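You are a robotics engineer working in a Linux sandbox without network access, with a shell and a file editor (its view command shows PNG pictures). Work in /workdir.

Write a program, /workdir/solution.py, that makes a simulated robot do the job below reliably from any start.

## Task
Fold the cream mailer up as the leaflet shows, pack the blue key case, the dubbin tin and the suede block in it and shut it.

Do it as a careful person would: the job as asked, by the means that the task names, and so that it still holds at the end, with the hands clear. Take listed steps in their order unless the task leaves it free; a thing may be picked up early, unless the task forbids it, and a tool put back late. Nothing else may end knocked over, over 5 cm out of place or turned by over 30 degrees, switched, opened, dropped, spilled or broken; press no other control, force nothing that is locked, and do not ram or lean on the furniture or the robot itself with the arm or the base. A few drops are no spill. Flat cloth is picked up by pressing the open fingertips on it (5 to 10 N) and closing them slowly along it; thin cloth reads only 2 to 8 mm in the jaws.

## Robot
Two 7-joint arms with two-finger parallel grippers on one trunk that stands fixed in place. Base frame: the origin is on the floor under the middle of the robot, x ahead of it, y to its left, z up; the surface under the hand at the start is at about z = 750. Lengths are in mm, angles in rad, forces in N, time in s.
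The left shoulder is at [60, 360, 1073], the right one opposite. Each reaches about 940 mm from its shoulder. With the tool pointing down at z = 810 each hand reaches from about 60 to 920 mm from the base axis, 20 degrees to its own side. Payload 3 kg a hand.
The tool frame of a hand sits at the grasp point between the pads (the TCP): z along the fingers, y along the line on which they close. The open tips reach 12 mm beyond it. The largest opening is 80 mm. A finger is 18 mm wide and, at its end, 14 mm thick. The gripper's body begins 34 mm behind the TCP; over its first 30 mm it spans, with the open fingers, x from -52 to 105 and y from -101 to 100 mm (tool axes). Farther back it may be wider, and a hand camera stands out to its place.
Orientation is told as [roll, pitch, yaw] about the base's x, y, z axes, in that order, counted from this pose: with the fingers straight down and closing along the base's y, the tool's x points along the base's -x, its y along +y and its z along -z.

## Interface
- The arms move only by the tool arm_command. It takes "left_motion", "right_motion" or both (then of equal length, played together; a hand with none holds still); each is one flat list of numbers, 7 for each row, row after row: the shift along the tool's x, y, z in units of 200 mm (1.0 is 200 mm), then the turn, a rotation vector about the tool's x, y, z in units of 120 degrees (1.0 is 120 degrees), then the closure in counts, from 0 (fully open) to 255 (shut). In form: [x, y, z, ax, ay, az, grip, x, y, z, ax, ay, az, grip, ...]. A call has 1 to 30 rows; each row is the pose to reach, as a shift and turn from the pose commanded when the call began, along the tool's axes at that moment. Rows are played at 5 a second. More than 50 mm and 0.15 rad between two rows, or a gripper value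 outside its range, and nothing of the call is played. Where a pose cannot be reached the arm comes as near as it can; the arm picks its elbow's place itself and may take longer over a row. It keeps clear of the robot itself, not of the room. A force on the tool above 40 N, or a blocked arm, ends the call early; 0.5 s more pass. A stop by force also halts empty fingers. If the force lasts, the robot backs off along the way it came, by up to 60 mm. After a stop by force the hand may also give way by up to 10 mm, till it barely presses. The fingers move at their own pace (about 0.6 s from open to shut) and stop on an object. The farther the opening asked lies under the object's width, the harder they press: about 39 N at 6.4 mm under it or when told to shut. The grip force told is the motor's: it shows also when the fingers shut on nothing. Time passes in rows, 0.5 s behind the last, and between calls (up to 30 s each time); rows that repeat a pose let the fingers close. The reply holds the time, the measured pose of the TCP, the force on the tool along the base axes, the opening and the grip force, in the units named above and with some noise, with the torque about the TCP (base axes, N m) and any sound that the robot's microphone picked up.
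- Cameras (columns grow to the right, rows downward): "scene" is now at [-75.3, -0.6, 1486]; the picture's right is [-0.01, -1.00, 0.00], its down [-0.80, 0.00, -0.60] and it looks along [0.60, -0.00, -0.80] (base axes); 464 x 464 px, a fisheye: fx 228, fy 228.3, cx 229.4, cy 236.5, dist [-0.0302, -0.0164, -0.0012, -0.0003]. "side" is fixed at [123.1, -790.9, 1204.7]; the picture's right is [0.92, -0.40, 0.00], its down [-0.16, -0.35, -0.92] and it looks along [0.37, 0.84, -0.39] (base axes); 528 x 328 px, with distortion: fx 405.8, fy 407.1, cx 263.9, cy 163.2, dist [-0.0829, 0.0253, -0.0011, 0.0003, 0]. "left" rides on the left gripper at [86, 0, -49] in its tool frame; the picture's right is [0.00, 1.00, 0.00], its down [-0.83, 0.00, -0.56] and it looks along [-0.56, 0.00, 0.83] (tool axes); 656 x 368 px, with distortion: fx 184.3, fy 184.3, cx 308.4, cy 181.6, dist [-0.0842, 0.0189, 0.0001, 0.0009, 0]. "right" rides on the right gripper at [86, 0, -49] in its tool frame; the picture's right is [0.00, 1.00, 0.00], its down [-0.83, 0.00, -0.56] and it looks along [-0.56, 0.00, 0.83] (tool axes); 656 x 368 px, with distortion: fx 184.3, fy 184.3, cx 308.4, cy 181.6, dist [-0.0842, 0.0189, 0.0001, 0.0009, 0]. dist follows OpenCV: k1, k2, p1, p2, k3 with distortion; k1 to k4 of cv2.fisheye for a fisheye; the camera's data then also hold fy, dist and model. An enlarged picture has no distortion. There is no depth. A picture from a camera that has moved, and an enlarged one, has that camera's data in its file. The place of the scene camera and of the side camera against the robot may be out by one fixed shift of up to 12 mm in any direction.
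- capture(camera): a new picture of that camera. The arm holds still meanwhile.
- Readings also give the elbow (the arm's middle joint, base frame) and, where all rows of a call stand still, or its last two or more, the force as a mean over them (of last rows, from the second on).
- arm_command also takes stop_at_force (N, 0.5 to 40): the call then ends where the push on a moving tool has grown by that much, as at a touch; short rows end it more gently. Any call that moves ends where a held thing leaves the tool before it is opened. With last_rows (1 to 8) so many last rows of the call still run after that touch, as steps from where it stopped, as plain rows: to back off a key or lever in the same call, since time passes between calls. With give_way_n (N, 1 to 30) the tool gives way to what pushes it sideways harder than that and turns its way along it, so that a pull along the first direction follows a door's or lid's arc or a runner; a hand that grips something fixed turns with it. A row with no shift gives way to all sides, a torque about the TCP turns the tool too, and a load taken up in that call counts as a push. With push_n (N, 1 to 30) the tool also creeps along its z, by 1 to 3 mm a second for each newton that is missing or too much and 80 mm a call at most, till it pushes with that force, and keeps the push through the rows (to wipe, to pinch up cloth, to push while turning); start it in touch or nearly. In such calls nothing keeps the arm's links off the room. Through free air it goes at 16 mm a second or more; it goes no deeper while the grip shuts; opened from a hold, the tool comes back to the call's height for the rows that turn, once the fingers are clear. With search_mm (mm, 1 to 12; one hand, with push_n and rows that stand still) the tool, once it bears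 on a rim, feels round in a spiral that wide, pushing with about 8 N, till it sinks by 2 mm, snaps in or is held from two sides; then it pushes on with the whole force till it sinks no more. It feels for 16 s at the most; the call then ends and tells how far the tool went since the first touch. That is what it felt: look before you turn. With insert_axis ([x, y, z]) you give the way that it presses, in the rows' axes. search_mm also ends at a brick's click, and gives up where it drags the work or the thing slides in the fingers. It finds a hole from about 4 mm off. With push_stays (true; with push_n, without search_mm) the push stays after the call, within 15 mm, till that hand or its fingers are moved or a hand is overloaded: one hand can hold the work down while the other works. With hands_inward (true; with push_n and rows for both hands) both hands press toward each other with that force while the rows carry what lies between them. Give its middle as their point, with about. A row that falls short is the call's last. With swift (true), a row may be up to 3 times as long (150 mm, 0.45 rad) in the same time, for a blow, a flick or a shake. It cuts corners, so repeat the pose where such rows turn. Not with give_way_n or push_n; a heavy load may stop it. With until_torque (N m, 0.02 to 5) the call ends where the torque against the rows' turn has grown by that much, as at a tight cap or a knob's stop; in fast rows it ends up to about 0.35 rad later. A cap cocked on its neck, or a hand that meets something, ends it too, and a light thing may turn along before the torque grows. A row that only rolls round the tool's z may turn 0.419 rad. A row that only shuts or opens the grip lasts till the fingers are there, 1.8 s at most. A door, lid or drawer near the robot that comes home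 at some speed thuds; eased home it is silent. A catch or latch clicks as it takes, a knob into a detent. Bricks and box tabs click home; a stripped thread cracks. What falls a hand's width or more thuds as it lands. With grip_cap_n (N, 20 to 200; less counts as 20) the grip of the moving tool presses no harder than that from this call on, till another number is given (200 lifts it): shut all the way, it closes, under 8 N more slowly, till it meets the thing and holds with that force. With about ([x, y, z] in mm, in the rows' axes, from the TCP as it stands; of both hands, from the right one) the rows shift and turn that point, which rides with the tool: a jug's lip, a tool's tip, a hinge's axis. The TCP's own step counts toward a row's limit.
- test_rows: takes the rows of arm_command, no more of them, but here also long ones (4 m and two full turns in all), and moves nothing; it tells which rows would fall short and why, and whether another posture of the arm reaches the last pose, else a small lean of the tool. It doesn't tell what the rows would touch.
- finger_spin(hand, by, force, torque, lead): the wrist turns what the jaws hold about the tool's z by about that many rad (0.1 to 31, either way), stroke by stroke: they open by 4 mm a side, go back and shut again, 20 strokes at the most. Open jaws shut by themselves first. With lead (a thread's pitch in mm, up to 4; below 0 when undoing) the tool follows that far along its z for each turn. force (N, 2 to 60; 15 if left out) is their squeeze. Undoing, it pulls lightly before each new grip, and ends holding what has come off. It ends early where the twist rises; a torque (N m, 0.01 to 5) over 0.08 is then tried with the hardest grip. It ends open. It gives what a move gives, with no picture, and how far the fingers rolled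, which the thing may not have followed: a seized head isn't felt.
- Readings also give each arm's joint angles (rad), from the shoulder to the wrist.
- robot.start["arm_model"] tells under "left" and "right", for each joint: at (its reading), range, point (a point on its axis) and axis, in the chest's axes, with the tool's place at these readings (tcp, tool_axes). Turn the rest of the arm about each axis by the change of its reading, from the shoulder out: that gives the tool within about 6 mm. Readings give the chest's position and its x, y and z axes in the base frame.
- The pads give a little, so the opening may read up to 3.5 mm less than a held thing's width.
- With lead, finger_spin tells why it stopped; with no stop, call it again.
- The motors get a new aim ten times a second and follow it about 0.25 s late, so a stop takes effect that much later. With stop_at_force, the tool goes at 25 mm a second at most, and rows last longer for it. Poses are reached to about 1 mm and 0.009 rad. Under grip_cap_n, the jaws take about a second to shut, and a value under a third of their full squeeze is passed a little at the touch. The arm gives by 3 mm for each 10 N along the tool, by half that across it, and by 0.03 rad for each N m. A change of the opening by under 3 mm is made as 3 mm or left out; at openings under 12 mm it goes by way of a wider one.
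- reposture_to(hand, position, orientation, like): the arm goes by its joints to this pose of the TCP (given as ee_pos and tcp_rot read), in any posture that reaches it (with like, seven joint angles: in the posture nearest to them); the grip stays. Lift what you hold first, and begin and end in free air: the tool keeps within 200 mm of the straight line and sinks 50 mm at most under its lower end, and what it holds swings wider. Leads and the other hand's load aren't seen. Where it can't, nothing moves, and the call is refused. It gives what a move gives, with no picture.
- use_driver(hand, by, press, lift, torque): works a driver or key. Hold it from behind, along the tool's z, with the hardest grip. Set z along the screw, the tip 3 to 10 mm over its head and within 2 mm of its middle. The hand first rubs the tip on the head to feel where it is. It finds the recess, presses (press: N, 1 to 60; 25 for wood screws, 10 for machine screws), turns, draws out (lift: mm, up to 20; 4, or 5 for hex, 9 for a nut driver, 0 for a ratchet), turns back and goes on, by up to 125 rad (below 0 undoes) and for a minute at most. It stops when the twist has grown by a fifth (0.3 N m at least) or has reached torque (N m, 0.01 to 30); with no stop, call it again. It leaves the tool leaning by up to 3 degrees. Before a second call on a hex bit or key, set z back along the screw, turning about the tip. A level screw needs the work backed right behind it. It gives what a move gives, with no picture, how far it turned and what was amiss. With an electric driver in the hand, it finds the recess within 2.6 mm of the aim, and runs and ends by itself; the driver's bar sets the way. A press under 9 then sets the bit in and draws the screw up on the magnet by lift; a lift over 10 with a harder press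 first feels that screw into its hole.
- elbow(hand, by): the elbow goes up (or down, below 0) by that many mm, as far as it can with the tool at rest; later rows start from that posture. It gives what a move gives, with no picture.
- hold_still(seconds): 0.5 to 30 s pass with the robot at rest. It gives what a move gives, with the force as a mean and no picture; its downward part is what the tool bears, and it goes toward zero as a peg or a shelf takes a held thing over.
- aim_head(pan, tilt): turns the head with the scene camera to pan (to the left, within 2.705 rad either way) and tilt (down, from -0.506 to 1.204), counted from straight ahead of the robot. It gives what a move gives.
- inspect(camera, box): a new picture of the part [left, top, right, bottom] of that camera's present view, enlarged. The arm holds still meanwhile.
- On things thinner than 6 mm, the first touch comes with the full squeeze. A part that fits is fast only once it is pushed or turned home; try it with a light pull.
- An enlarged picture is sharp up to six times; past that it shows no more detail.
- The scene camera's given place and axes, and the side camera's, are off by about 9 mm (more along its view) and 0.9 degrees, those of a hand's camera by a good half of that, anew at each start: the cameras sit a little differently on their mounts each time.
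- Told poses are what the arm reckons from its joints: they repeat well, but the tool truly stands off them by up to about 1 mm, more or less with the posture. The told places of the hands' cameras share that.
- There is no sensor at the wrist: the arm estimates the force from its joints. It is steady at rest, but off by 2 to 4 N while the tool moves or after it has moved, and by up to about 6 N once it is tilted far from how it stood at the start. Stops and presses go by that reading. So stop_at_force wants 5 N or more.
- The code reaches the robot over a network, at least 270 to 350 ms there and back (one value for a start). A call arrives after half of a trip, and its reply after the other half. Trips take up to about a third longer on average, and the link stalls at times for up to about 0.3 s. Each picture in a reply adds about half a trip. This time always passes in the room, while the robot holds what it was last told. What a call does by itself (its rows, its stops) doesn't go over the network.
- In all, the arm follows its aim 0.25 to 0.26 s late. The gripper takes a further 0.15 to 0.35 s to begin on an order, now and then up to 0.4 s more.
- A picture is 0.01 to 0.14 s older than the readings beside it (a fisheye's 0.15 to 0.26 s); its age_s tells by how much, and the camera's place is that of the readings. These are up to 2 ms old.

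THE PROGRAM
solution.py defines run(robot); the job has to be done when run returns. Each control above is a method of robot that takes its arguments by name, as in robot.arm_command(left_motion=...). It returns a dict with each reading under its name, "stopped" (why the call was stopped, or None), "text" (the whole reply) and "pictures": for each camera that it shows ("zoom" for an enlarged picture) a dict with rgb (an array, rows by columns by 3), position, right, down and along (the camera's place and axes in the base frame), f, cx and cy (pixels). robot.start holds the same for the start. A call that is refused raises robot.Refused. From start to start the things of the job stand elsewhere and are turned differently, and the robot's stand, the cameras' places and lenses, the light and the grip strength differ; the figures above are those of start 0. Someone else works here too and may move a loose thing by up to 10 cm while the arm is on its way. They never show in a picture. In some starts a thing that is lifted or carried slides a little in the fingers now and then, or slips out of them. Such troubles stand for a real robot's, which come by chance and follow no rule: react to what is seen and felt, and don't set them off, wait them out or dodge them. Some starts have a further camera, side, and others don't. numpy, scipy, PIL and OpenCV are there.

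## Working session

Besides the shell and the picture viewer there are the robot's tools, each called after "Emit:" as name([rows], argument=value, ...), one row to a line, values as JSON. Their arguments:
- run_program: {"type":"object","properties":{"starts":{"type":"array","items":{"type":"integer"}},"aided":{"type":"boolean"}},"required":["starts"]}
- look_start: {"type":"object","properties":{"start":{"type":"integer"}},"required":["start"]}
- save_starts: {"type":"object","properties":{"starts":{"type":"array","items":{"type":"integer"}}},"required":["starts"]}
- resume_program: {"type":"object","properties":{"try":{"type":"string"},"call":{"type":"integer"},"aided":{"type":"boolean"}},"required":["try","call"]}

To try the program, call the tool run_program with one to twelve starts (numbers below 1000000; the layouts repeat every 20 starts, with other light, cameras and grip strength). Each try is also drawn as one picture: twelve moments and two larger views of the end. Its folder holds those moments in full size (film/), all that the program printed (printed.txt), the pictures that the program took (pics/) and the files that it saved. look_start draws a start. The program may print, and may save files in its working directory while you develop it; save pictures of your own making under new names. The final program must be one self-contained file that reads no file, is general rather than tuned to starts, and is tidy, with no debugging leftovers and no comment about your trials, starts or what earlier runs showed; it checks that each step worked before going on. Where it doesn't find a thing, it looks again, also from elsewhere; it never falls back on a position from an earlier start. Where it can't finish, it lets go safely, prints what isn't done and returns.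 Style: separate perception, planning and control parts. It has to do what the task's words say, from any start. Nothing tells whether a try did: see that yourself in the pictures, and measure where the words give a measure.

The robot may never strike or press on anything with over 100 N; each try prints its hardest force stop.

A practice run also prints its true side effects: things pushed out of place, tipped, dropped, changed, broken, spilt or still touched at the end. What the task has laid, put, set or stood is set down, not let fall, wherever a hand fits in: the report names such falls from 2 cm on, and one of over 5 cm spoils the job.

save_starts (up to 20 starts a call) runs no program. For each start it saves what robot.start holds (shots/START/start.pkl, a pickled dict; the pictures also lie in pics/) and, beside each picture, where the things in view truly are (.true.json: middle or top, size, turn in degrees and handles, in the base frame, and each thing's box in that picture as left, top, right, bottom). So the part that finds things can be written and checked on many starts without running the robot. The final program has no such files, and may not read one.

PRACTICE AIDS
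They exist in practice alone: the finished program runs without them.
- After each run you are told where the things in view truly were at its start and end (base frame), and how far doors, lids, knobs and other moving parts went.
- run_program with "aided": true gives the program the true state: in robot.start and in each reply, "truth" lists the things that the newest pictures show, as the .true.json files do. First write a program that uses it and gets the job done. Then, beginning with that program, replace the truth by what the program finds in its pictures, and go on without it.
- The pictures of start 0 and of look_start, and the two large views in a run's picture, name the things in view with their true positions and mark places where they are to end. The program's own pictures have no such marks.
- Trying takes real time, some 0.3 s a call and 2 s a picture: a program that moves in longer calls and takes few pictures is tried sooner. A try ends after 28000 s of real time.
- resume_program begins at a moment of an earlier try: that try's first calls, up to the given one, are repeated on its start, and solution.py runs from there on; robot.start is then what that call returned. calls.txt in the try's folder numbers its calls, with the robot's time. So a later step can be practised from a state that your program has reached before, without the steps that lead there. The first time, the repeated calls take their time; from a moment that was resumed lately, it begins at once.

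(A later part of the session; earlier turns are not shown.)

```bash
cd /workdir; cat src/d_control.py
```

```text
# =================================================================================================
# Control
# =================================================================================================

class Failed(Exception):
    """A step did not work and could not be put right."""


class Blocked(Exception):
    """A motion ended early."""


# Joint angles of either arm at its standby, from which every stroke stays within the joints' ranges.
POSTURE = np.radians([-50, -45, 60, 130, 55, 80, -110])


class Arms:
    """Turns aims into rows for the robot and keeps its latest readings."""

    def __init__(self, robot):
        self.robot, self.reading = robot, robot.start
        self.told = {hand: self.at(hand) for hand in HANDS}
        self.leaflet = None

    def at(self, hand):
        rotation = Rotation.from_euler('xyz', self.reading[f'{hand}_tcp_rot']).as_matrix()
        return Aim(np.array(self.reading[f'{hand}_ee_pos']), rotation @ tool(180),
                   self.reading[f'{hand}_grip_width'])

    def settle(self, hand):
        self.told[hand] = jaws(self.at(hand), self.told[hand].width)

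    def steps(self, hand, aims, speed):
        """Aims a fifth of a second apart that run through the given ones."""
        return [step for ends in zip([self.told[hand], *aims], aims)
                for step in between(*ends, speed / 5, 8)]

    def rows(self, hand, steps):
        tcp, axes, _ = self.told[hand]
        return [float(number) for step in steps for number in (
            *((step.tcp - tcp) @ axes / 200),
            *(Rotation.from_matrix(axes.T @ step.axes).as_rotvec(degrees=True) / 120),
            np.clip(255 * (1 - step.width / 80), 0, 255))]

    def play(self, strokes, speed=200, carrying=False, **options):
        """Play a stroke on one hand or on both; card that slips from the jaws does not end it."""
        while any(strokes.values()):
            steps = {hand: self.steps(hand, aims, speed) for hand, aims in strokes.items()}
            count = max(map(len, steps.values()))
            steps = {hand: own + own[-1:] * (count - len(own)) for hand, own in steps.items()}
            self.reading = self.robot.arm_command(
                **{f'{hand}_motion': self.rows(hand, own[:30]) for hand, own in steps.items()},
                **options)
            stopped, short = self.reading['stopped'], 'out of reach' in self.reading['text']
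            for hand, own in steps.items():
                self.told[hand] = own[:30][-1]
                if stopped or short:
                    self.settle(hand)
            done = 30
            if stopped and 'held thing' in stopped and not carrying:
                done = int(re.search(r'row (\d+)', stopped)[1])
            elif stopped or short:
                raise Blocked(stopped or 'a pose was out of reach')
            strokes = {hand: own[done:] for hand, own in steps.items()}

    def travel(self, goals):
        """Move through free air."""
        self.play({hand: route(hand, self.told[hand], goal, self.leaflet)
                   for hand, goal in goals.items()})
        for hand in goals:
            self.settle(hand)

    def stand_by(self, *hands):
        self.travel({hand: standby(hand) for hand in hands})
        for hand in hands:
            if np.abs(self.reading[f'{hand}_joint angles'] - POSTURE).max() > 0.3:
                tcp, axes, _ = standby(hand)
                self.reading = self.robot.reposture_to(
                    hand=hand, position=tcp.tolist(), like=POSTURE.tolist(),
                    orientation=Rotation.from_matrix(axes @ tool(180)).as_euler('xyz').tolist())
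                self.settle(hand)


class Hand:
    """One hand, playing strokes on the mailer."""

    def __init__(self, name, job):
        self.name, self.job, self.arms = name, job, job.arms
        self.flipped = False

    def own(self, target):
        target = flipped(target) if self.flipped else target
        return mirrored(target) if self.name == 'left' else target

    def in_world(self, stroke):
        return {self.name: [placed(self.job.mailer, self.own(target)) for target in stroke]}

    def play(self, stroke, speed=200, **options):
        self.arms.play(self.in_world(stroke), speed, **options)

    def travel(self, target):
        self.arms.travel({self.name: placed(self.job.mailer, self.own(target))})

    def press(self, steps, force, speed=200):
        """Go on step by step until the hand pushes down with this force."""
        for step in steps:
            if self.push > force:
                break
            self.play([step, step], speed)

    def back_off(self):
        """Let go and draw back, whatever the hand was doing."""
        here = self.arms.at(self.name)
        opened = jaws(here, min(80, here.width + 25))
        drawn = moved(opened, 6 * Z - 70 * here.axes[:, 2])
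        for stroke in ([moved(opened, 6 * Z)] * 3, [drawn, moved(drawn, 70 * Z)]):
            with suppress(Blocked):
                self.arms.play({self.name: stroke}, 120, grip_cap_n=200)
        self.arms.settle(self.name)

    @property
    def held(self):
        return self.own(unplaced(self.job.mailer, self.arms.told[self.name]))

    @property
    def width(self):
        return self.arms.at(self.name).width

    @property
    def height(self):
        return tip_of(self.arms.at(self.name))[2] - TABLE_Z

    @property
    def push(self):
        return self.arms.reading[f'{self.name}_contact_force'][2]


class Eyes:
    """Takes the pictures and keeps the corrections of the cameras' mounts."""

    def __init__(self, robot, arms):
        self.robot, self.arms = robot, arms
        self.mounts = {camera: np.zeros(6) for camera in ('scene', *HANDS)}
        self.wholes = {hand: (View(hand, robot.start['pictures'][hand]), arms.at(hand))
                       for hand in HANDS}

    def view(self, camera, picture):
        return View(camera, picture, self.mounts[camera], [self.arms.at(hand) for hand in HANDS])

    def overview(self):
        self.robot.aim_head(pan=0.0, tilt=0.93)
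        view = self.view('scene', self.robot.capture(camera='scene')['pictures']['scene'])
        self.wholes['scene'] = view, None
        return view

    def closeup(self, camera, points):
        """An enlarged picture of the part of a camera's view that holds some points."""
        whole, then = self.wholes[camera]
        if camera == 'scene':
            self.robot.aim_head(pan=0.0, tilt=0.93)
        else:
            now = self.arms.at(camera)
            points = (points - now.tcp) @ now.axes @ then.axes.T + then.tcp
        pixels, size = whole.project(points), np.array([whole.width, whole.height])
        low = np.clip(pixels.min(0) - 8, 0, size - 60)
        high = np.clip(pixels.max(0) + 8, low + 60, size)
        reply = self.robot.inspect(camera=camera, box=[int(edge) for edge in (*low, *high)])
        return self.view(camera, reply['pictures']['zoom'])


class Job:
    """The steps of the task, each checked before the next begins."""

    def __init__(self, robot):
        self.arms = Arms(robot)
        self.eyes = Eyes(robot, self.arms)
        self.left, self.right = Hand('left', self), Hand('right', self)
        self.mailer = self.bench = self.near = self.far = None
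        self.things = {}

    def steps(self):
        return [('look the table over', self.survey),
                ('clear the work place', self.clear_place),
                ('stand the front wall up', self.stand_front),
                ('stand the back wall up', self.stand_back),
                ('turn the ears in', self.turn_ears),
                ('roll the right wall over', self.roll_first_wall),
                ('roll the left wall over', self.roll_second_wall),
                ('pack the things', self.pack),
                ('shut the lid', self.shut)]

    def let_go(self):
        for hand in (self.left, self.right):
            hand.back_off()

    # ----- looking -------------------------------------------------------------------------------

    def look(self, expected=None, cameras=('scene', *HANDS)):
        """Bring the mailer up to date; `expected` holds guesses for the folds just worked on."""
        guess = self.mailer.folded(expected or {})
        views = [self.eyes.closeup(camera, np.vstack(guess.outlines())) for camera in cameras]
        self.mailer = self.fit(guess, views, list(expected or {}))

    def fold(self, name):
        return self.mailer.folds[name]

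    def until(self, done, action, hands, tries, trouble):
        """Repeat an action until it has worked, drawing the hands back whenever it is blocked."""
        for _ in range(tries):
            if done():
                return
            try:
                action()
            except Blocked:
                for hand in hands:
                    hand.back_off()
                self.look(self.mailer.folds)
        if not done():
            raise Failed(trouble)

    def stand_by(self, *hands):
        self.arms.stand_by(*(hand.name for hand in hands))

    def survey(self):
        self.arms.stand_by(*HANDS)
        overview = self.eyes.overview()
        self.mailer, match = find_flat_blank(overview)
        if match < 0.4:
            raise Failed('the blank does not show')
        views = [self.eyes.closeup('scene', self.mailer.to_world(1.1 * FLAT_OUTLINE))]
        for azimuth in (180, 0):
            self.arms.travel({hand: over_blank(hand, self.mailer, azimuth) for hand in HANDS})
            views += [self.eyes.closeup(hand, self.mailer.to_world(1.1 * FLAT_OUTLINE))
                      for hand in HANDS]
        self.calibrate(views)
        self.arms.stand_by(*HANDS)
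        overview.mount = self.eyes.mounts['scene']
        self.bench = find_bench(overview, self.mailer)
        self.arms.leaflet = self.bench.leaflet_points()
        self.near, self.far = work_places(self.bench)
        for name in THING_SIZE:
            self.things[name] = self.locate(name)

    # ----- moving the things ---------------------------------------------------------------------

    def hand_for(self, place):
        return self.left if place.y > self.far.y else self.right

    def obstacles(self, name):
        others = [thing_points(other, thing) for other, thing in self.things.items() if other != name]
        return np.vstack([card_points(self.mailer), self.arms.leaflet, *others])

    def pick_up(self, name, hand, upright):
        """Take a thing and lift it a little; return the aim at which it left the table."""
        for _ in range(4):
            thing = self.things[name]
            grasp, _ = choose_grasp(hand.name, name, thing, self.obstacles(name), upright)
            self.arms.travel({hand.name: moved(grasp, -100 * grasp.axes[:, 2])})
            seen = self.things[name] = self.locate(name, hand.name)
            if np.hypot(seen.x - thing.x, seen.y - thing.y) < 20:
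                break
        grasp, _ = choose_grasp(hand.name, name, seen, self.obstacles(name), upright)
        self.arms.play({hand.name: [moved(grasp, -back * grasp.axes[:, 2]) for back in (60, 22, 22)]})
        self.arms.play({hand.name: [grasp] + [jaws(grasp, 0)] * 4}, 50, grip_cap_n=200)
        if abs(hand.width - THING_SIZE[name][1] + 1.5) > 5:
            raise Blocked(f'the jaws missed the {name}')
        return jaws(grasp, 0)

    def park(self, name, swept):
        hand = self.hand_for(self.things[name])
        self.work_alone(hand)
        grasp = self.pick_up(name, hand, upright=False)
        others = [thing for other, thing in self.things.items() if other != name]
        goal = parking_aim(name, grasp, swept, self.far, self.bench, others)
        lifted = moved(grasp, 32 * Z)
        across = route(hand.name, lifted, moved(goal, 32 * Z), self.arms.leaflet)
        self.arms.play({hand.name: [moved(grasp, 8 * Z), lifted, *across, moved(goal, 8 * Z), goal]},
                       carrying=True)
        self.things[name] = Frame(*tip_of(goal)[:2], 0.0)
        opened = jaws(goal, THING_SIZE[name][1] + 24)
        self.arms.play({hand.name: [opened] * 3 + [moved(opened, -100 * goal.axes[:, 2])]})
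        self.arms.settle(hand.name)
        self.things[name] = self.locate(name, hand.name)

    def clear_place(self):
        """Move the things that lie where the blank or the hands will go."""
        poses = slide_path(self.mailer, self.near, self.bench) + [self.mailer, self.far]
        swept = np.vstack([card_points(Mailer(pose.x, pose.y, pose.yaw))[::3] for pose in poses])

        def out_of_the_way(name):
            xy = self.things[name].origin[None, :2]
            return parking_room(name, xy, swept, self.far, self.bench, [])[0] > 0

        for name in THING_SIZE:
            self.until(lambda: out_of_the_way(name), lambda: self.park(name, swept),
                       [self.hand_for(self.things[name])], 4, f'the {name} is in the way')

    # ----- the front and back walls --------------------------------------------------------------

    def work_alone(self, hand):
        other = OTHER[hand.name]
        if np.linalg.norm(self.arms.told[other].tcp - standby(other).tcp) > 20:
            self.arms.stand_by(other)

    def front_hand(self, goal_yaw):
        name, turned = front_grip(self.mailer, goal_yaw)
        hand = getattr(self, name)
        self.work_alone(hand)
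        hand.flipped = turned
        hand.travel(look_at_flap('front'))
        self.look(cameras=('scene', name))
        return hand

    def pry(self, hand, flap):
        """Lift the edge of a flap that lies flat, far enough to get a finger under it."""
        def lever():
            angle = self.fold(flap)
            stroke, slant = straddle_flap(flap, angle)
            hand.play(stroke, grip_cap_n=200)
            if hand.push < 21:
                hand.play([moved(hand.held, (hand.push - 23) / 2.3 * Z)] * 2)
            hand.play([jaws(moved(hand.held, -0.05 * row * Z), stroke[-1].width - 5)
                       for row in range(1, 5)], grip_cap_n=20)
            hand.play(lever_flap(flap, jaws(hand.held, hand.width), slant, 24 if angle < 3 else 32))
            hand.play(leave_flap(flap, jaws(hand.held, hand.width)), grip_cap_n=200)
            self.arms.settle(hand.name)
            self.look({flap: angle + 10}, ('scene', hand.name))

        self.until(lambda: self.fold(flap) >= 20, lever, [hand], 6, f'the {flap} flap stays flat')

    def slide(self, goal):
        """Draw the blank to a place by its standing front wall."""
        def there():
            return (np.hypot(self.mailer.x - goal.x, self.mailer.y - goal.y) < 12
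                    and abs(wrap(self.mailer.yaw - goal.yaw)) < 5)

        def draw():
            leg = split_path(slide_path(self.mailer, goal, self.bench))[0]
            hand = self.front_hand(leg[-1].yaw)
            hand.play(pinch_front(self.fold('front'), 35, 0, 30), grip_cap_n=200)
            grip = hand.own(hand.held)
            self.arms.play({hand.name: [placed(pose, moved(grip, 1.5 * Z))
                                        for pose in finely([self.mailer, *leg[1:]])]
                            + [placed(leg[-1], grip)]})
            self.mailer = Mailer(leg[-1].x, leg[-1].y, leg[-1].yaw, self.mailer.folds)
            hand.play(unpinch(hand.held, 64))
            self.arms.settle(hand.name)
            self.look({'front': self.fold('front') + 2}, ('scene', hand.name))

        self.until(there, draw, [self.left, self.right], 4, 'the blank did not slide into place')
        self.left.flipped = self.right.flipped = False

    def hold_flat(self, hand):
        hand.play(press_flat())

    def leave_flat(self, hand):
        hand.play(lift_off(hand.held))
        self.stand_by(hand)

    def stand_front(self):
        hand = self.front_hand(self.mailer.yaw)

        def hook():
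            self.pry(hand, 'front')
            hand.play(hook_front(self.fold('front')), grip_cap_n=20)
            hand.play(bend_front(hand.held))
            hand.travel(look_at_flap('front'))
            self.look({'front': 60}, ('scene', hand.name))

        self.until(lambda: self.fold('front') > 45, hook, [hand], 3, 'the front wall does not stand')
        self.slide(self.near)
        self.stand_by(self.left, self.right)
        self.look()

        def crease():
            way_in, push, steps, away = crease_front(self.fold('front'))
            self.right.play(way_in)
            self.right.play(push, 80)
            self.right.press(steps, 12, 15)
            self.right.play(away, 100)
            self.stand_by(self.right)
            self.look({'front': 75}, ('scene', 'right'))

        self.hold_flat(self.left)
        self.until(lambda: self.fold('front') > 68, crease, [self.right], 2,
                   'the front wall springs back')

    def stand_back(self):
        def swing():
            self.right.travel(look_at_flap('tuck'))
            self.look(cameras=('scene', 'right'))
            self.pry(self.right, 'tuck')
            hook, push, steps, away = raise_back(self.fold('tuck'))
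            self.right.play(hook)
            self.right.play(push, 120)
            self.right.press(steps, 24, 12)
            self.right.play(away, 120)
            self.stand_by(self.right)
            self.look({'back': 75, 'lid': 0, 'tuck': 21}, ('scene', 'right'))

        self.until(lambda: self.fold('back') > 55, swing, [self.right], 3,
                   'the back wall does not stand')
        self.leave_flat(self.left)
        self.slide(self.far)

    def turn_ears(self):
        self.stand_by(self.left, self.right)
        self.look()
        for worker, holder in ((self.right, self.left), (self.left, self.right)):
            self.hold_flat(holder)
            for wall in ('back', 'front'):
                ear = f'{worker.name} {wall} ear'

                def sweep():
                    way_in, turning, away = (fold_back_ear(self.fold('back')) if wall == 'back'
                                             else fold_front_ear())
                    worker.play(way_in)
                    worker.play(turning, 100)
                    worker.play(away)
                    self.stand_by(worker)
                    self.look({ear: 80, wall: 72}, ('scene', worker.name))

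                self.until(lambda: self.fold(ear) > 65, sweep, [worker], 3, f'the {ear} springs back')
            self.leave_flat(holder)

    # ----- the side walls ------------------------------------------------------------------------

    def hold_front(self, hand):
        hand.play(pinch_front(self.fold('front'), 60, -30, 36), grip_cap_n=200)
        if not 0.8 < hand.width < 6:
            raise Blocked('the jaws missed the front wall')

    def leave_front(self, hand):
        hand.play(unpinch(hand.held, 56))
        self.stand_by(hand)

    def raise_flat_wall(self, worker, holder):
        """Tip the blank so that the worker gets under the side wall, and stand that up."""
        self.hold_front(holder)
        level = holder.held
        worker.travel(ramp((235, 0, 110)))
        self.arms.play({**holder.in_world(tip_blank(level, (4, 8, 12))),
                        **worker.in_world([ramp((235, 0, 66))])})
        worker.play([ramp((212, 0, 64))])
        self.arms.play({**holder.in_world(tip_blank(level, (9, 6, 3, 0))),
                        **worker.in_world([ramp((x, 0, 64)) for x in (210, 208, 205, 201)])})
        worker.play(raise_wall(), 120)

    def roll_and_lock(self, hand):
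        over, down, sweep = roll_wall()
        hand.play(over, 120)
        hand.play(down + sweep, grip_cap_n=200)
        for _ in range(3):
            hand.play([astride_wall(z, 15) for z in (26, 26, 26, 23, 21, 20)] + [astride_wall(20, 3)] * 5)
            if hand.width < 10.5:
                hand.play([astride_wall(z, 3) for z in (18, 16, 14, 12, 10, 10)])
                hand.press([astride_wall(z, 3) for z in (8, 6)], 28)
                if hand.height < 19.3:
                    break
        if hand.height > 18.2:
            hand.play([astride_wall(19, 3)] + [astride_wall(19, 15)] * 3)
            self.arms.settle(hand.name)
            hand.play([astride_wall(z, 15) for z in (17, 15, 13, 11, 9, 9)])
            hand.press([astride_wall(z, 15) for z in (7, 5.5)], 28)
        hand.play([astride_wall(20, hand.held.width)] + [astride_wall(20, 50)] * 3
                  + [astride_wall(30, 50), at_wall((100, -10, 110), 0, 50)])
        self.stand_by(hand)

    def wall_locked(self, side):
        return (abs(self.fold(f'{side} outer') - 90) < 8
                and abs(self.fold(f'{side} top') + self.fold(f'{side} inner') - 180) < 10)

    def roll_first_wall(self):
        def roll():
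            if self.fold('right outer') < 25:
                self.raise_flat_wall(self.right, self.left)
                self.right.play(lower_wall(), 150)
                self.leave_front(self.left)
                self.stand_by(self.right)
                self.look({'right outer': 45, 'right top': 3, 'right inner': 3, 'front': 72})
            way_in, squeeze = square_walls()
            self.left.play(to_level() + way_in)
            idle = self.left.push
            self.left.play(squeeze)
            self.left.press([moved(squeeze[-1], -depth * Z) for depth in (1, 2, 3)], idle + 9)
            self.right.travel(beside_wall())
            self.right.play(raise_wall_again(self.fold('right outer')), 120)
            self.roll_and_lock(self.right)
            self.left.play(leave_walls())
            self.stand_by(self.left)
            self.look({'right outer': 90, 'right top': 90, 'right inner': 90, 'front': 88, 'back': 88,
                       'right front ear': 90, 'right back ear': 90})

        self.look()
        self.until(lambda: self.wall_locked('right'), roll, [self.right, self.left], 2,
                   'the right wall does not lock')

    def roll_second_wall(self):
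        def roll():
            if self.fold('left outer') < 25:
                self.raise_flat_wall(self.left, self.right)
            else:
                self.hold_front(self.right)
                self.left.travel(beside_wall())
                self.left.play(raise_wall_again(self.fold('left outer')), 120)
            self.roll_and_lock(self.left)
            self.leave_front(self.right)
            self.look({'left outer': 90, 'left top': 90, 'left inner': 90, 'front': 89, 'back': 89,
                       'left front ear': 90, 'left back ear': 90})

        self.until(lambda: self.wall_locked('left'), roll, [self.left, self.right], 2,
                   'the left wall does not lock')

    # ----- packing and shutting ------------------------------------------------------------------

    def in_box(self, name):
        x, y, _ = self.mailer.to_local(self.things[name].origin)
        return abs(x) < 80 and abs(y) < 50

    def put_in(self, name):
        hand = self.hand_for(self.things[name])
        gate = placed(self.mailer, gateway(SIDE[hand.name]))
        self.arms.travel({hand.name: jaws(moved(gate, 40 * Z), 80)})
        grasp = self.pick_up(name, hand, upright=True)
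        way = [placed(self.mailer, target) for target in into_box(*BERTHS[name])]
        lifted = moved(grasp, 40 * Z)
        across = route(hand.name, lifted, gate, self.arms.leaflet)
        self.arms.play({hand.name: [moved(grasp, 8 * Z), lifted, *across, *way, way[-1]]},
                       carrying=True)
        out = [jaws(target, hand.width + 6) for target in way[-1:] * 3 + way[-3::-1]]
        self.arms.play({hand.name: out + [jaws(moved(gate, 40 * Z), 80)]}, 150)
        self.things[name] = Frame(*tip_of(way[-1])[:2], self.mailer.yaw + 90)
        self.stand_by(hand)
        self.look()
        self.things[name] = self.locate(name)

    def pack(self):
        for name in BERTHS:
            self.until(lambda: self.in_box(name), lambda: self.put_in(name), [self.left, self.right],
                       6, f'the {name} is not in the box')

    def turn_wing(self, hand):
        way_in, folding = fold_wing()
        hand.play([aim((220, -30, 150), tool(-90), 0), beside_wing(), *way_in])
        hand.play(folding, 80)

    def shut(self):
        left, right = self.left, self.right
        self.hold_front(left)
        self.turn_wing(right)
        left.play(unpinch(left.held, 50))
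        self.turn_wing(left)
        left.play(leave_wing(left.held), 120)
        way_in, folding = fold_tuck(self.fold('tuck'))
        left.play(over_tuck() + way_in)
        left.play(folding, 80)
        left.play([lid_and_tuck(0, tuck, -25) for tuck in (135, 125, 112, 112, 112)])
        right.play(leave_wing(right.held), 120)
        lowering, pressing = lower_lid()
        left.play(lowering, 80)
        left.play(pressing, 60)
        left.play(lift_off(left.held))
        right.play([aim((220, -30, 150), tool(-90), 80)])
        self.stand_by(left, right)
        self.look({'lid': 90, 'tuck': 90, 'left wing': 90, 'right wing': 90})
        if self.fold('lid') < 85:
            raise Failed('the lid stands open')


def run(robot):
    job = Job(robot)
    steps = job.steps()
    for number, (_, step) in enumerate(steps):
        try:
            step()
        except (Failed, Blocked, robot.Refused) as trouble:
            job.let_go()
            print(f'Stopped: {trouble}. Not done: {", ".join(name for name, _ in steps[number:])}.')
            return
    print('The mailer is folded, packed and shut.')
```

```bash
cd /workdir; cat dev/aid.py; cat build.py; cat dev/kin.py; cat dev/mock.py; cat dev/reach.py; ls runs | tail -8
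```

```text
# ---------------------------------------------------------------- development aid
import pickle, sys, time, base64, traceback
TRUE_NAMES={'back wall':'back','front wall':'front','lid':'lid','tuck flap':'tuck'}
SHORT={'back':'B','front':'F','lid':'L','tuck':'T'}
for _s in HANDS:
    for _a,_b,_c in (('inner wall','inner','I'),('outer wall','outer','O'),('wall top','top','T'),('lid wing','wing','W'),('back ear','back ear','b'),('front ear','front ear','f')):
        TRUE_NAMES[f'{_s} {_a}']=f'{_s} {_b}'; SHORT[f'{_s} {_b}']=_s[0]+_c
LOG=open('log.txt','w')
def log(*a): print(*a,file=LOG,flush=True)
def fm(a,d=0): return '('+' '.join('%.*f'%(d,x) for x in a)+')'
class Spy:
    def __init__(s,robot):
        s.r=robot; s.start=robot.start; s.Refused=robot.Refused; s.n=CALL0; s.true={}; s.fresh={}; s.job=None; s.t=0; s.note(robot.start)
    def note(s,r):
        s.t=r.get('time_s',s.t)
        s.fresh={}
        for t in r.get('truth',[]) or []:
            n=t['name'].replace('cream mailer','').strip(); s.fresh[TRUE_NAMES.get(n,n)]=t
        s.true.update(s.fresh)
    def __getattr__(s,name):
        def call(**kw):
            r=getattr(s.r,name)(**kw); s.n+=1; s.note(r)
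            if name=='arm_command':
                f=sys._getframe(1); tags=[]
                while f:
                    if f.f_code.co_name not in ('play','travel','call','<lambda>','until','run','_run','press') and f.f_globals is globals(): tags.append('%s:%d'%(f.f_code.co_name,f.f_lineno))
                    f=f.f_back
                m=s.job.mailer or Frame(0,0,0); o=''
                for h in HANDS:
                    if h+'_motion' in kw or abs(r[h+'_contact_force'][2])>8:
                        R=Rotation.from_euler('xyz',r[h+'_tcp_rot']).as_matrix()@tool(180)
                        o+=' %s%s%s w%.1f'%(h[0].upper(),fm(m.to_local(np.array(r[h+'_ee_pos'])+12*R[:,2]),1),fm(np.array(r[h+'_contact_force'])@m.axes),r[h+'_grip_width'])
                tm=s.fresh.get('')
                if tm: o+=' | %s y%.0f t%s'%(fm(m.to_local(tm['centre'])),wrap(tm['yaw']-m.yaw),tm['tilt'])
                o+=' '+' '.join('%s=%d'%(SHORT[n],s.fresh[n]['now']) for n in SHORT if n in s.fresh and abs(s.fresh[n]['now'])>.9)
                ex=[l[:150] for l in r['text'].split('\n') if any(k in l for k in ('heard','sound','leant','out of reach'))]
                log('#%d %.0fs %s%s'%(s.n,s.t,tags[0] if tags else '',o),*ex,('!! '+r['stopped'][:90]) if r['stopped'] else '')
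            return r
        return call
    def mailer(s,old):
        m=s.true['']; PV={'back':(0,56.5),'front':(0,-56.5),'left outer':(-93.2,0),'right outer':(93.2,0)}
        ok=[n for n in PV if n in s.true and s.stamp(n)]
        A=np.array([(0,0)]+[PV[n] for n in ok],float); B=np.array([m['centre'][:2]]+[s.true[n]['pivot'][:2] for n in ok],float); a=A-A.mean(0); b=B-B.mean(0); y=m['yaw']
        if len(A)>3: y+=np.clip(wrap(np.degrees(np.arctan2((a[:,0]*b[:,1]-a[:,1]*b[:,0]).sum(),(a*b).sum()))-y),-.5,.5)*.6
        o=B.mean(0)-turn(Z,y)[:2,:2]@A.mean(0)
        return Mailer(o[0],o[1],y,{n:(float(s.true[n]['now']) if n in s.true else old.folds[n]) for n in PANELS})
    def stamp(s,n): return n in s.now
def dump(tag,**k):
    pickle.dump(k,open('%03d_%s.pkl'%(SPY.n,tag),'wb'))
def pack_views(views):
    return [(v.camera,{k:(cv2.imencode('.png',x)[1] if k=='rgb' else x) for k,x in v.picture.items()},[tuple(h) for h in v.hands]) for v in views]
_view=Eyes.view
def view(self,camera,picture):
    SPY.now=getattr(SPY,'now',set())|set(SPY.fresh); return _view(self,camera,picture)
Eyes.view=view
def plain(m): return (m.x,m.y,m.yaw,dict(m.folds))
def show_fit(tag,est,true):
    log('   %s at %s'%(tag,fm((est.x,est.y,est.yaw),1)),*(['err',fm((*true.to_local(est.origin)[:2],wrap(est.yaw-true.yaw)),1)] if true else []),' '.join('%s=%d'%(SHORT[n],est.folds[n])+('[%+d]'%(est.folds[n]-true.folds[n]) if true and n in SPY.now and abs(est.folds[n]-true.folds[n])>2.5 else '') for n in SHORT if abs(est.folds[n])>1.5 or true and abs(true.folds[n])>2.5))
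_fit,_calibrate,_locate,_look=(getattr(Job,n,None) for n in ('fit','calibrate','locate','look'))
def look(self,*a,**k):
    SPY.now=set(); _look(self,*a,**k)
def fit(self,guess,views,loose):
    true=SPY.mailer(guess) if '' in SPY.true else None
    t=time.process_time(); est=true if CHEAT else _fit(self,guess,views,loose)
    if SAVE: dump('look',guess=plain(guess),loose=loose,views=pack_views(views),true=true and plain(true),fresh=SPY.now,raw=SPY.true,mounts=self.eyes.mounts,est=plain(est))
    show_fit('look %.1fs'%(time.process_time()-t),est,None if CHEAT else true); return est
def calibrate(self,views):
    true=SPY.mailer(self.mailer) if '' in SPY.true else None
    if SAVE: dump('calib',guess=plain(self.mailer),views=pack_views(views),true=true and plain(true),raw=SPY.true,overview=pack_views([self.eyes.wholes['scene'][0]]))
    if CHEAT: self.mailer=true
    else: _calibrate(self,views)
    show_fit('calib',self.mailer,None if CHEAT else true)
def locate(self,name,camera='scene'):
    if not CHEAT:
        f=_locate(self,name,camera); t=SPY.true.get(name)
        log('   %s by %s at %s'%(name,camera,fm((f.x,f.y,f.yaw))),*(['err',fm((f.x-t['centre'][0],f.y-t['centre'][1],(f.yaw-t['yaw']+90)%180-90),1),'z',t['centre'][2]-750,'tilt',t['tilt']] if t else [])); return f
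    t=SPY.true[name]; c=np.array(t['centre'],float)
    v=self.eyes.closeup(camera,c+[(x,y,0) for x in (-130,130) for y in (-130,130)])
    t=SPY.true[name]
    if SAVE: dump('thing',name=name,views=pack_views([v]),raw=SPY.true,mailer=plain(self.mailer))
    log('   %s at %s z%d tilt %s'%(name,fm((*t['centre'][:2],t['yaw'])),t['centre'][2]-750,t['tilt']),'' if name in SPY.fresh else 'STALE')
    return Frame(*t['centre'][:2],t['yaw'])
Job.look,Job.fit,Job.calibrate,Job.locate=look,fit,calibrate,locate
def state(job):
    return dict(mailer=plain(job.mailer),bench=(job.bench.front,job.bench.right,job.bench.left,job.bench.foot),things={n:(t.x,t.y,t.yaw) for n,t in job.things.items()},
        told={h:tuple(a) for h,a in job.arms.told.items()},mounts=job.eyes.mounts,true=SPY.true,reading={k:v for k,v in job.arms.reading.items() if k not in('pictures','truth')},
        wholes={c:({k:(x.shape if k=='rgb' else x) for k,x in v.picture.items()},a and tuple(a)) for c,(v,a) in job.eyes.wholes.items()})
def run(robot):
    global SPY
    SPY=Spy(robot); SPY.now=set()
    if STATE:
        st=pickle.loads(base64.b64decode(STATE)); pics={c:{**p,'rgb':np.zeros(p['rgb'],np.uint8)} for c,(p,a) in st['wholes'].items()}
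        SPY.start={**st['reading'],'pictures':pics}
    job=SPY.job=Job(SPY)
    if STATE:
        job.mailer=Mailer(*st['mailer']); job.bench=Bench(*st['bench']); job.near,job.far=work_places(job.bench); job.arms.leaflet=job.bench.leaflet_points(); job.things={n:Frame(*t) for n,t in st['things'].items()}
        job.arms.told={h:Aim(*a) for h,a in st['told'].items()}; job.eyes.mounts=st['mounts']; SPY.true={**st['true'],**SPY.true}
        job.eyes.wholes={c:(View(c,pics[c]),a and Aim(*a)) for c,(p,a) in st['wholes'].items()}
    t0=time.time()
    for i,(name,step) in list(enumerate(job.steps()))[FIRST:LAST]:
        log('== STEP %d %s (call %d)'%(i,name,SPY.n))
        if i: pickle.dump((SPY.n,state(job)),open('state%d.pkl'%i,'wb'))
        try: step()
        except (Failed,Blocked,robot.Refused) as e:
            log('FAILED',repr(e)); print('FAILED step',i,str(e)[:100],'call',SPY.n); job.let_go(); return
        except Exception:
            log(traceback.format_exc()); print(traceback.format_exc()[-600:]); return
        if i==0: log('   bench',fm((job.bench.front,job.bench.right,job.bench.left,*job.bench.foot.ravel())),'near',fm((job.near.x,job.near.y)),'far %.0f'%job.far.x)
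    pickle.dump((SPY.n,state(job)),open('state%d.pkl'%(i+1),'wb'))
    print('OK %.0f s, real %.0f s'%(SPY.t,time.time()-t0))
# usage: build.py final | dev [cheat] [nosave] [from=RUN:STEP] [last=N] [extra=file]
import sys,glob,pickle,base64
a=sys.argv[1:]; o=dict(x.split('=') for x in a if '=' in x)
s=''.join(open(f).read() for f in sorted(glob.glob('/workdir/src/*.py')))
if a[0]=='dev':
    call,st,first=0,'',0
    if 'from' in o:
        r,first=o['from'].split(':'); d=glob.glob('/workdir/runs/%s_*'%r)[0]
        call,st=pickle.load(open(glob.glob(d+'/**/state%s.pkl'%first,recursive=True)[0],'rb')); st=base64.b64encode(pickle.dumps(st)).decode(); print('resume',d.split('/')[-1],'call',call)
    s+='\nCHEAT,SAVE,CALL0,FIRST,LAST,STATE=%r,%r,%d,%d,%s,%r\n'%('cheat' in a,'nosave' not in a,call,int(first),o.get('last'),st)+open('/workdir/dev/aid.py').read()
    if 'extra' in o: s+=open(o['extra']).read()
compile(s,'solution.py','exec'); open('/workdir/solution.py','w').write(s); print(len(s.split('\n')),'lines')
import pickle,numpy as np,glob,cv2
exec(''.join(open(f).read() for f in ('/workdir/src/a_geometry.py','/workdir/src/c_planning.py')))
np.set_printoptions(precision=1,suppress=True,linewidth=200)
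AM=pickle.load(open('/workdir/shots/17/start.pkl','rb'))['arm_model']
class Kin:
    def __init__(s,h):
        m=AM[h]; s.h=h; s.p=np.array(m['point'])+[0,0,1073]; s.a=np.array(m['axis']); s.a/=np.linalg.norm(s.a,axis=1)[:,None]; s.at=np.array(m['at']); s.rg=np.array(m['range'])
        s.tcp=np.array(m['tcp'])+[0,0,1073]; s.ax=np.array(m['tool_axes']).T
    def fk(s,q):
        R=np.eye(3); t=np.zeros(3); P=np.zeros((7,3)); A=np.zeros((7,3))
        for i in range(7):
            P[i]=R@s.p[i]+t; A[i]=R@s.a[i]; R=R@cv2.Rodrigues(s.a[i]*(q[i]-s.at[i]))[0]; t=P[i]-R@s.p[i]
        p=R@s.tcp+t
        return p,R@s.ax,np.vstack([np.cross(A,p-P).T/300,A.T]),P
    def ik(s,a,q,its=12,lim=True):
        q=q.copy()
        for _ in range(its):
            p,R,J,_P=s.fk(q); e=np.r_[(a.tcp-p)/300,cv2.Rodrigues(a.axes@R.T)[0][:,0]]
            if np.abs(e).max()<1e-3: break
            free=np.ones(7)
            for _ in range(3):
                K=J*free; dq=K.T@np.linalg.solve(K@K.T+1e-4*np.eye(6),e); dq*=min(1,.3/np.abs(dq).max())
                hit=((q+dq<s.rg[:,0])&(q<=s.rg[:,0]+1e-6))|((q+dq>s.rg[:,1])&(q>=s.rg[:,1]-1e-6))
                if not lim or not hit.any(): break
                free[hit]=0
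            q=q+dq
            if lim: q=np.clip(q,*s.rg.T)
        return q,np.abs(e).max()
    def margin(s,q): return np.degrees(np.minimum(q-s.rg[:,0],s.rg[:,1]-q))
    def family(s,a):
        "all postures that reach an aim, by walking the self-motion from a natural one"
        q0=np.radians([0,0,0,130,0,50,0.]); p,R,_,_=s.fk(q0); q=q0
        for w in route(s.h,Aim(p,R,0),a): q,e=s.ik(w,q,lim=False)
        out=[q]
        for sg in (1,-1):
            qq=q; last=None
            for i in range(45):
                n=np.linalg.svd(s.fk(qq)[2])[2][-1]
                n=n*(np.sign(n@last) if last is not None else sg); last=n
                qq,e=s.ik(a,qq+.12*n,lim=False)
                if e>2e-3: break
                out.append(qq) if sg>0 else out.insert(0,qq)
        return out
    def follow(s,aims,q,lim=True):
        p,R,_,_=s.fk(q); last=Aim(p,R,0); Q=[];E=[]
        for a in aims:
            for w in between(last,a,30,6): q,e=s.ik(w,q,lim=lim); Q.append(q); E.append(e)
            last=a
        return np.array(Q),np.array(E)
K={h:Kin(h) for h in HANDS}
def deg(q): return np.degrees(q).round().astype(int)
# dry run: kinematics only, every guess comes true; checks clearance to the leaflet
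import pickle,json,glob,sys
exec(''.join(open(f).read() for f in sorted(glob.glob('/workdir/src/*.py'))))
class R:
    class Refused(Exception): pass
    def __init__(s,n):
        s.start=pickle.load(open(f'/workdir/shots/{n}/start.pkl','rb')); s.r=dict(s.start); s.r.update(stopped=None,text=''); s.rows=0; s.calls=0; s.worst=(999,''); s.trace=[]; s.pics=0
        s.th={t['name']:t for fn in glob.glob(f'/workdir/shots/{n}/pics/*.true.json') for t in json.load(open(fn))['things']}
    def arm_command(s,**k):
        s.calls+=1; f=sys._getframe(1)
        while f.f_code.co_name in('play','travel','press'): f=f.f_back
        tag='%s:%d'%(f.f_code.co_name,f.f_lineno)
        for h in HANDS:
            if h+'_motion' in k:
                m=np.array(k[h+'_motion']).reshape(-1,7); assert 1<=len(m)<=30
                A=Rotation.from_euler('xyz',s.r[h+'_tcp_rot']).as_matrix()@tool(180); p=np.array(s.r[h+'_ee_pos']); last=(p,A)
                for row in m:
                    q=p+A@row[:3]*200; B=A@Rotation.from_rotvec(row[3:6]*120,degrees=True).as_matrix()
                    assert np.linalg.norm(q-last[0])<50 and Rotation.from_matrix(last[1].T@B).magnitude()<.15
                    last=(q,B); a=Aim(q,B,80*(1-row[6]/255)); s.trace.append((h,tag,a,s.job.mailer))
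                    if s.job.bench and q[0]>s.job.bench.foot[:,0].min()-250: s.worst=min(s.worst,(round(clearance(a,s.job.arms.leaflet if s.leaf is None else s.leaf)),tag))
                s.r[h+'_ee_pos']=q; s.r[h+'_tcp_rot']=Rotation.from_matrix(B@tool(180)).as_euler('xyz'); s.r[h+'_grip_width']=max(a.width,s.w if 'pick_up' in tag else 3)
        s.rows+=len(m); return s.r
    def reposture_to(s,hand,**k): s.trace.append((hand,'RESET',None,None)); return s.r
    def aim_head(s,**k): return s.r
    def capture(s,camera): return s.start
    def inspect(s,camera,box): s.pics+=1; return {'pictures':{'zoom':s.start['pictures'][camera]}}
_ffb=find_flat_blank
def find_flat_blank(v):
    t=CUR.th['cream mailer']; return Mailer(*t['centre'][:2],t['yaw']),1
class J(Job):
    def fit(s,guess,views,loose): return guess
    def calibrate(s,views):
        t=s.arms.robot.th['cream mailer']; s.mailer=Mailer(*t['centre'][:2],t['yaw'])
    def locate(s,name,camera='scene'):
        s.arms.robot.w=THING_SIZE[name][1]
        t=s.arms.robot.th[name]; return s.things.get(name) or Frame(*t['centre'][:2],t['yaw'])
def dry(n):
    global CUR
    r=CUR=R(n); j=r.job=J(r); t=r.th.get('leaflet')
    if t: u=turn(Z,t['yaw'])[:2,0]; b=np.array([-u[1],u[0]]); c=np.array(t['centre'][:2])-68*b; r.leaf=Bench(0,0,0,np.array([c+210*u,c-210*u])).leaflet_points()
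    else: r.leaf=None
    for name,step in j.steps():
        step()
        if name.startswith('clear'): parked={k[:4]:(round(v.x),round(v.y)) for k,v in j.things.items()}
    print(n,'calls',r.calls,'pics',r.pics,'time %.0f'%(r.rows/5+r.calls*.9+r.pics*.8),'leaflet',r.worst,'near %.0f far %.0f y %.0f'%(j.near.x,j.far.x,j.far.y),parked)
    return r
if __name__=='__main__':
    for n in map(int,sys.argv[1:]):
        r=dry(n); pickle.dump([(h,t,a and tuple(a)) for h,t,a,m in r.trace],open(f'/tmp/trace{n}.pkl','wb'))
# emulate the arm's local solver along the mock traces
import sys
exec(open('/workdir/dev/kin.py').read())
def posture(q5):
    k=K['right']; fam=[q for q in k.family(standby('right')) if k.margin(q).min()>3]
    return min(fam,key=lambda q:abs(deg(q)[4]-q5))
def check(n,P,thr=9):
    q={h:P.copy() for h in HANDS}; worst={}; on={h:False for h in HANDS}
    for h,tag,a in pickle.load(open(f'/tmp/trace{n}.pkl','rb')):
        if tag=='RESET':
            if not on[h] or np.abs(q[h]-P).max()>.3: q[h]=P.copy()
            on[h]=True; continue
        if not on[h]: continue
        q[h],e=K[h].ik(Aim(*a),q[h]); m=K[h].margin(q[h]); v=(m.min() if e<.01 else -e*300,m.argmin()+1)
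        if v[0]<thr: worst[h[0]+' '+tag]=min(worst.get(h[0]+' '+tag,(99,0)),v)
    return worst
if __name__=='__main__':
    for q5 in map(int,sys.argv[1].split(',')):
        P=posture(q5); print('posture',deg(P),'elbow',K['right'].fk(P)[3][3])
        for n in map(int,sys.argv[2:]): print(' ',n,'; '.join('%s %.0f/j%d'%(t,*v) for t,v in check(n,P).items())[:230])
040_start17
041_start17
042_start17
043_start17
044_start0
044_start1
044_start14
044_start17
```

```bash
cd /workdir; grep -n "STEP 8" -A40 runs/044_start17/log.txt | cut -c1-230; ls runs/044_start17 | head -60 | tr '\n' ' '
```

```text
246:== STEP 8 shut the lid (call 327)
247-#328 681s hold_front:1366 L(-60.0 -56.2 37.1)(-1 -1 -0) w3.0 | (-1 0 1) y0 t0 B=89 F=90 L=-1 lI=89 lO=89 lT=90 lb=89 lf=89 rI=88 rf=89 
248-#329 688s turn_wing:1481 R(154.0 90.9 124.2)(-3 3 -2) w0.0 | (-1 0 1) y0 t0 B=89 F=90 lI=89 lO=89 lT=90 lb=89 lf=89 rT=90 rb=89 
249-#330 689s turn_wing:1481 R(123.9 91.5 123.5)(-0 1 -1) w0.0 | (-1 0 2) y0 t0 B=89 F=90 lI=89 lO=89 lT=90 lb=89 lf=89 rO=89 rT=90 rb=89 
250-#331 694s turn_wing:1482 R(56.8 58.0 124.9)(-0 3 -1) w5.4 | (-4 1 2) y1 t0 F=90 T=20 lI=89 lO=89 lT=89 lb=89 lf=89 rT=90 rW=172 rb=89 !! stopped in row 19 (right hand): the held thing left the tool; the commanded pose is now t
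251-#332 697s shut:1488 L(-110.5 -56.8 124.2)(-1 -0 -1) w49.7 | (-5 4 2) y-1 t0 B=90 T=20 lT=89 lf=89 rI=88 rO=89 rT=90 rW=172 rb=89 
252-#333 704s turn_wing:1481 L(-156.3 91.1 123.6)(-2 -0 -1) w0.0 | (-7 5 2) y-2 t0 B=90 T=20 lT=89 lb=89 rI=88 rO=89 rT=90 rW=172 rb=89 
253-#334 705s turn_wing:1481 L(-125.7 91.2 123.2)(-1 -0 0) w0.0 | (-7 5 2) y-2 t0 B=90 T=20 lT=89 lb=89 rI=88 rO=89 rT=90 rW=172 rb=89 
254-#335 710s turn_wing:1482 L(-64.6 58.9 124.2)(-15 -2 2) w3.8 | (22 -6 2) y9 t0 B=89 L=-1 T=20 lT=89 lW=33 lb=89 rI=88 rO=89 rT=90 rW=172 rb=89 
255-#336 713s shut:1490 L(-187.3 41.9 124.0)(-2 0 0) w42.1 | (-1 7 2) y-4 t0 B=89 T=20 lT=89 lW=14 rI=88 rO=89 rT=90 rW=172 rb=89 rf=89 
256-#337 720s shut:1492 L(-49.4 75.8 265.5)(0 0 -0) w0.0 | (-1 7 2) y-4 t0 B=89 F=90 T=20 lW=14 rI=88 rO=89 rT=90 rW=172 rb=89 rf=89 
257-#338 722s shut:1492 L(-32.6 79.5 201.5)(-1 0 -0) w0.0 | (-1 7 2) y-4 t0 B=89 F=90 T=20 lW=14 rI=88 rO=89 rT=90 rW=172 rb=89 rf=89 
258-#339 725s shut:1493 L(-31.8 53.5 152.4)(-3 -2 7) w25.9 | (2 2 2) y-1 t1 B=89 T=129 lT=89 lW=14 rI=88 rO=89 rT=90 rW=172 rb=89 rf=89 
259-#340 727s shut:1494 L(-31.9 50.4 158.7)(-1 0 3) w27.0 | (1 4 1) y-1 t0 B=89 T=112 lT=89 lW=14 rI=88 rO=89 rT=90 rW=172 rb=89 rf=89 
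260-#341 730s shut:1495 R(186.5 41.9 124.8)(-4 3 -1) w41.6 | (0 2 2) y-2 t0 B=89 T=111 lT=89 lW=14 lb=89 rI=88 rO=89 rT=90 rW=103 rb=89 
261-#342 733s shut:1497 L(-31.3 -35.7 83.4)(-3 -4 1) w27.0 | (1 5 1) y0 t0 B=91 F=90 L=70 T=108 lI=84 lO=89 lT=94 lW=-12 lb=89 lf=89 rW=103 
262-#343 735s shut:1498 L(-30.0 -25.8 47.0)(-0 -3 4) w79.7 | (2 28 1) y-2 t0 B=91 F=89 L=88 T=90 lI=84 lO=89 lT=94 lW=-25 lb=89 lf=89 rW=103 
263-#344 737s shut:1499 L(-32.2 -25.7 162.8)(-1 -1 -1) w79.4 | (2 28 2) y-2 t0 F=89 L=73 T=101 lT=94 lW=-15 rI=89 rO=89 rT=90 rW=103 rb=89 rf=89 
264-#345 741s shut:1500 R(220.1 -30.6 150.7)(-1 3 -0) w79.4 | (2 28 2) y-2 t0 F=89 L=73 T=101 lI=84 lO=89 lT=94 lW=-15 lb=89 lf=89 rT=90 rW=103 
265-#346 744s stand_by:1159 L(-191.6 -31.1 279.8)(-1 -0 -2) w79.4 R(189.9 -30.7 280.3)(-1 2 0) w79.4 | (2 28 2) y-2 t0 lI=84 lO=89 lT=94 lW=-15 lf=89 rI=89 rO=89 rT=90 rW=103 rb=89 rf=89 
266-   look 0.1s at (480.0 0.7 -92.0) B=91 F=89 L=73 T=101 lI=84 lO=89 lT=94 lW=-15 lb=89 lf=89 rI=89 rO=89 rT=90 rW=103 rb=89 rf=89
267-FAILED Failed('the lid stands open')
268-#351 749s back_off:1055 L(-191.8 -66.3 286.0)(-1 -0 -1) w79.4 | (-0 -0 2) y0 t0 L=73 lO=89 lT=94 lW=-15 lf=89 rI=89 rO=89 rT=90 rW=103 rb=89 rf=89 
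269-#352 751s back_off:1055 L(-227.0 -67.5 416.4)(-1 1 -1) w79.4 | (-0 -0 2) y0 t0 B=90 F=89 L=73 T=101 lW=-15 rI=89 rO=89 rT=90 rW=103 rb=89 rf=89 
270-#353 752s back_off:1055 R(188.9 -52.5 285.6)(-2 2 0) w79.4 | (-0 -0 2) y0 t0 B=90 F=89 L=73 T=101 lW=-15 rI=89 rO=89 rT=90 rW=103 rb=89 rf=89 
271-#354 754s back_off:1055 R(223.9 -52.2 416.5)(-1 0 0) w79.4 | (-0 -0 2) y0 t0 L=73 lI=84 lO=89 lT=94 lW=-15 lf=89 rI=89 rO=89 rT=90 rW=103 rf=89 
011_calib.pkl 014_thing.pkl 016_thing.pkl 018_thing.pkl 020_thing.pkl 030_look.pkl 032_thing.pkl 037_thing.pkl 041_look.pkl 048_look.pkl 055_look.pkl 061_look.pkl 065_look.pkl 071_look.pkl 076_look.pkl 088_look.pkl 092_look.pkl 100_look.pkl 108_look.pkl 116_look.pkl 124_look.pkl 136_look.pkl 143_look.pkl 149_look.pkl 154_look.pkl 164_look.pkl 171_look.pkl 181_look.pkl 189_look.pkl 196_look.pkl 203_look.pkl 209_look.pkl 223_look.pkl 245_look.pkl 269_look.pkl 272_thing.pkl 283_look.pkl 286_thing.pkl 288_thing.pkl 297_look.pkl 299_thing.pkl 302_thing.pkl 311_look.pkl 313_thing.pkl 316_thing.pkl 325_look.pkl 327_thing.pkl 350_look.pkl calls.txt film film.png log.txt pics printed.txt solution.py state1.pkl state2.pkl state3.pkl state4.pkl state5.pkl 
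```

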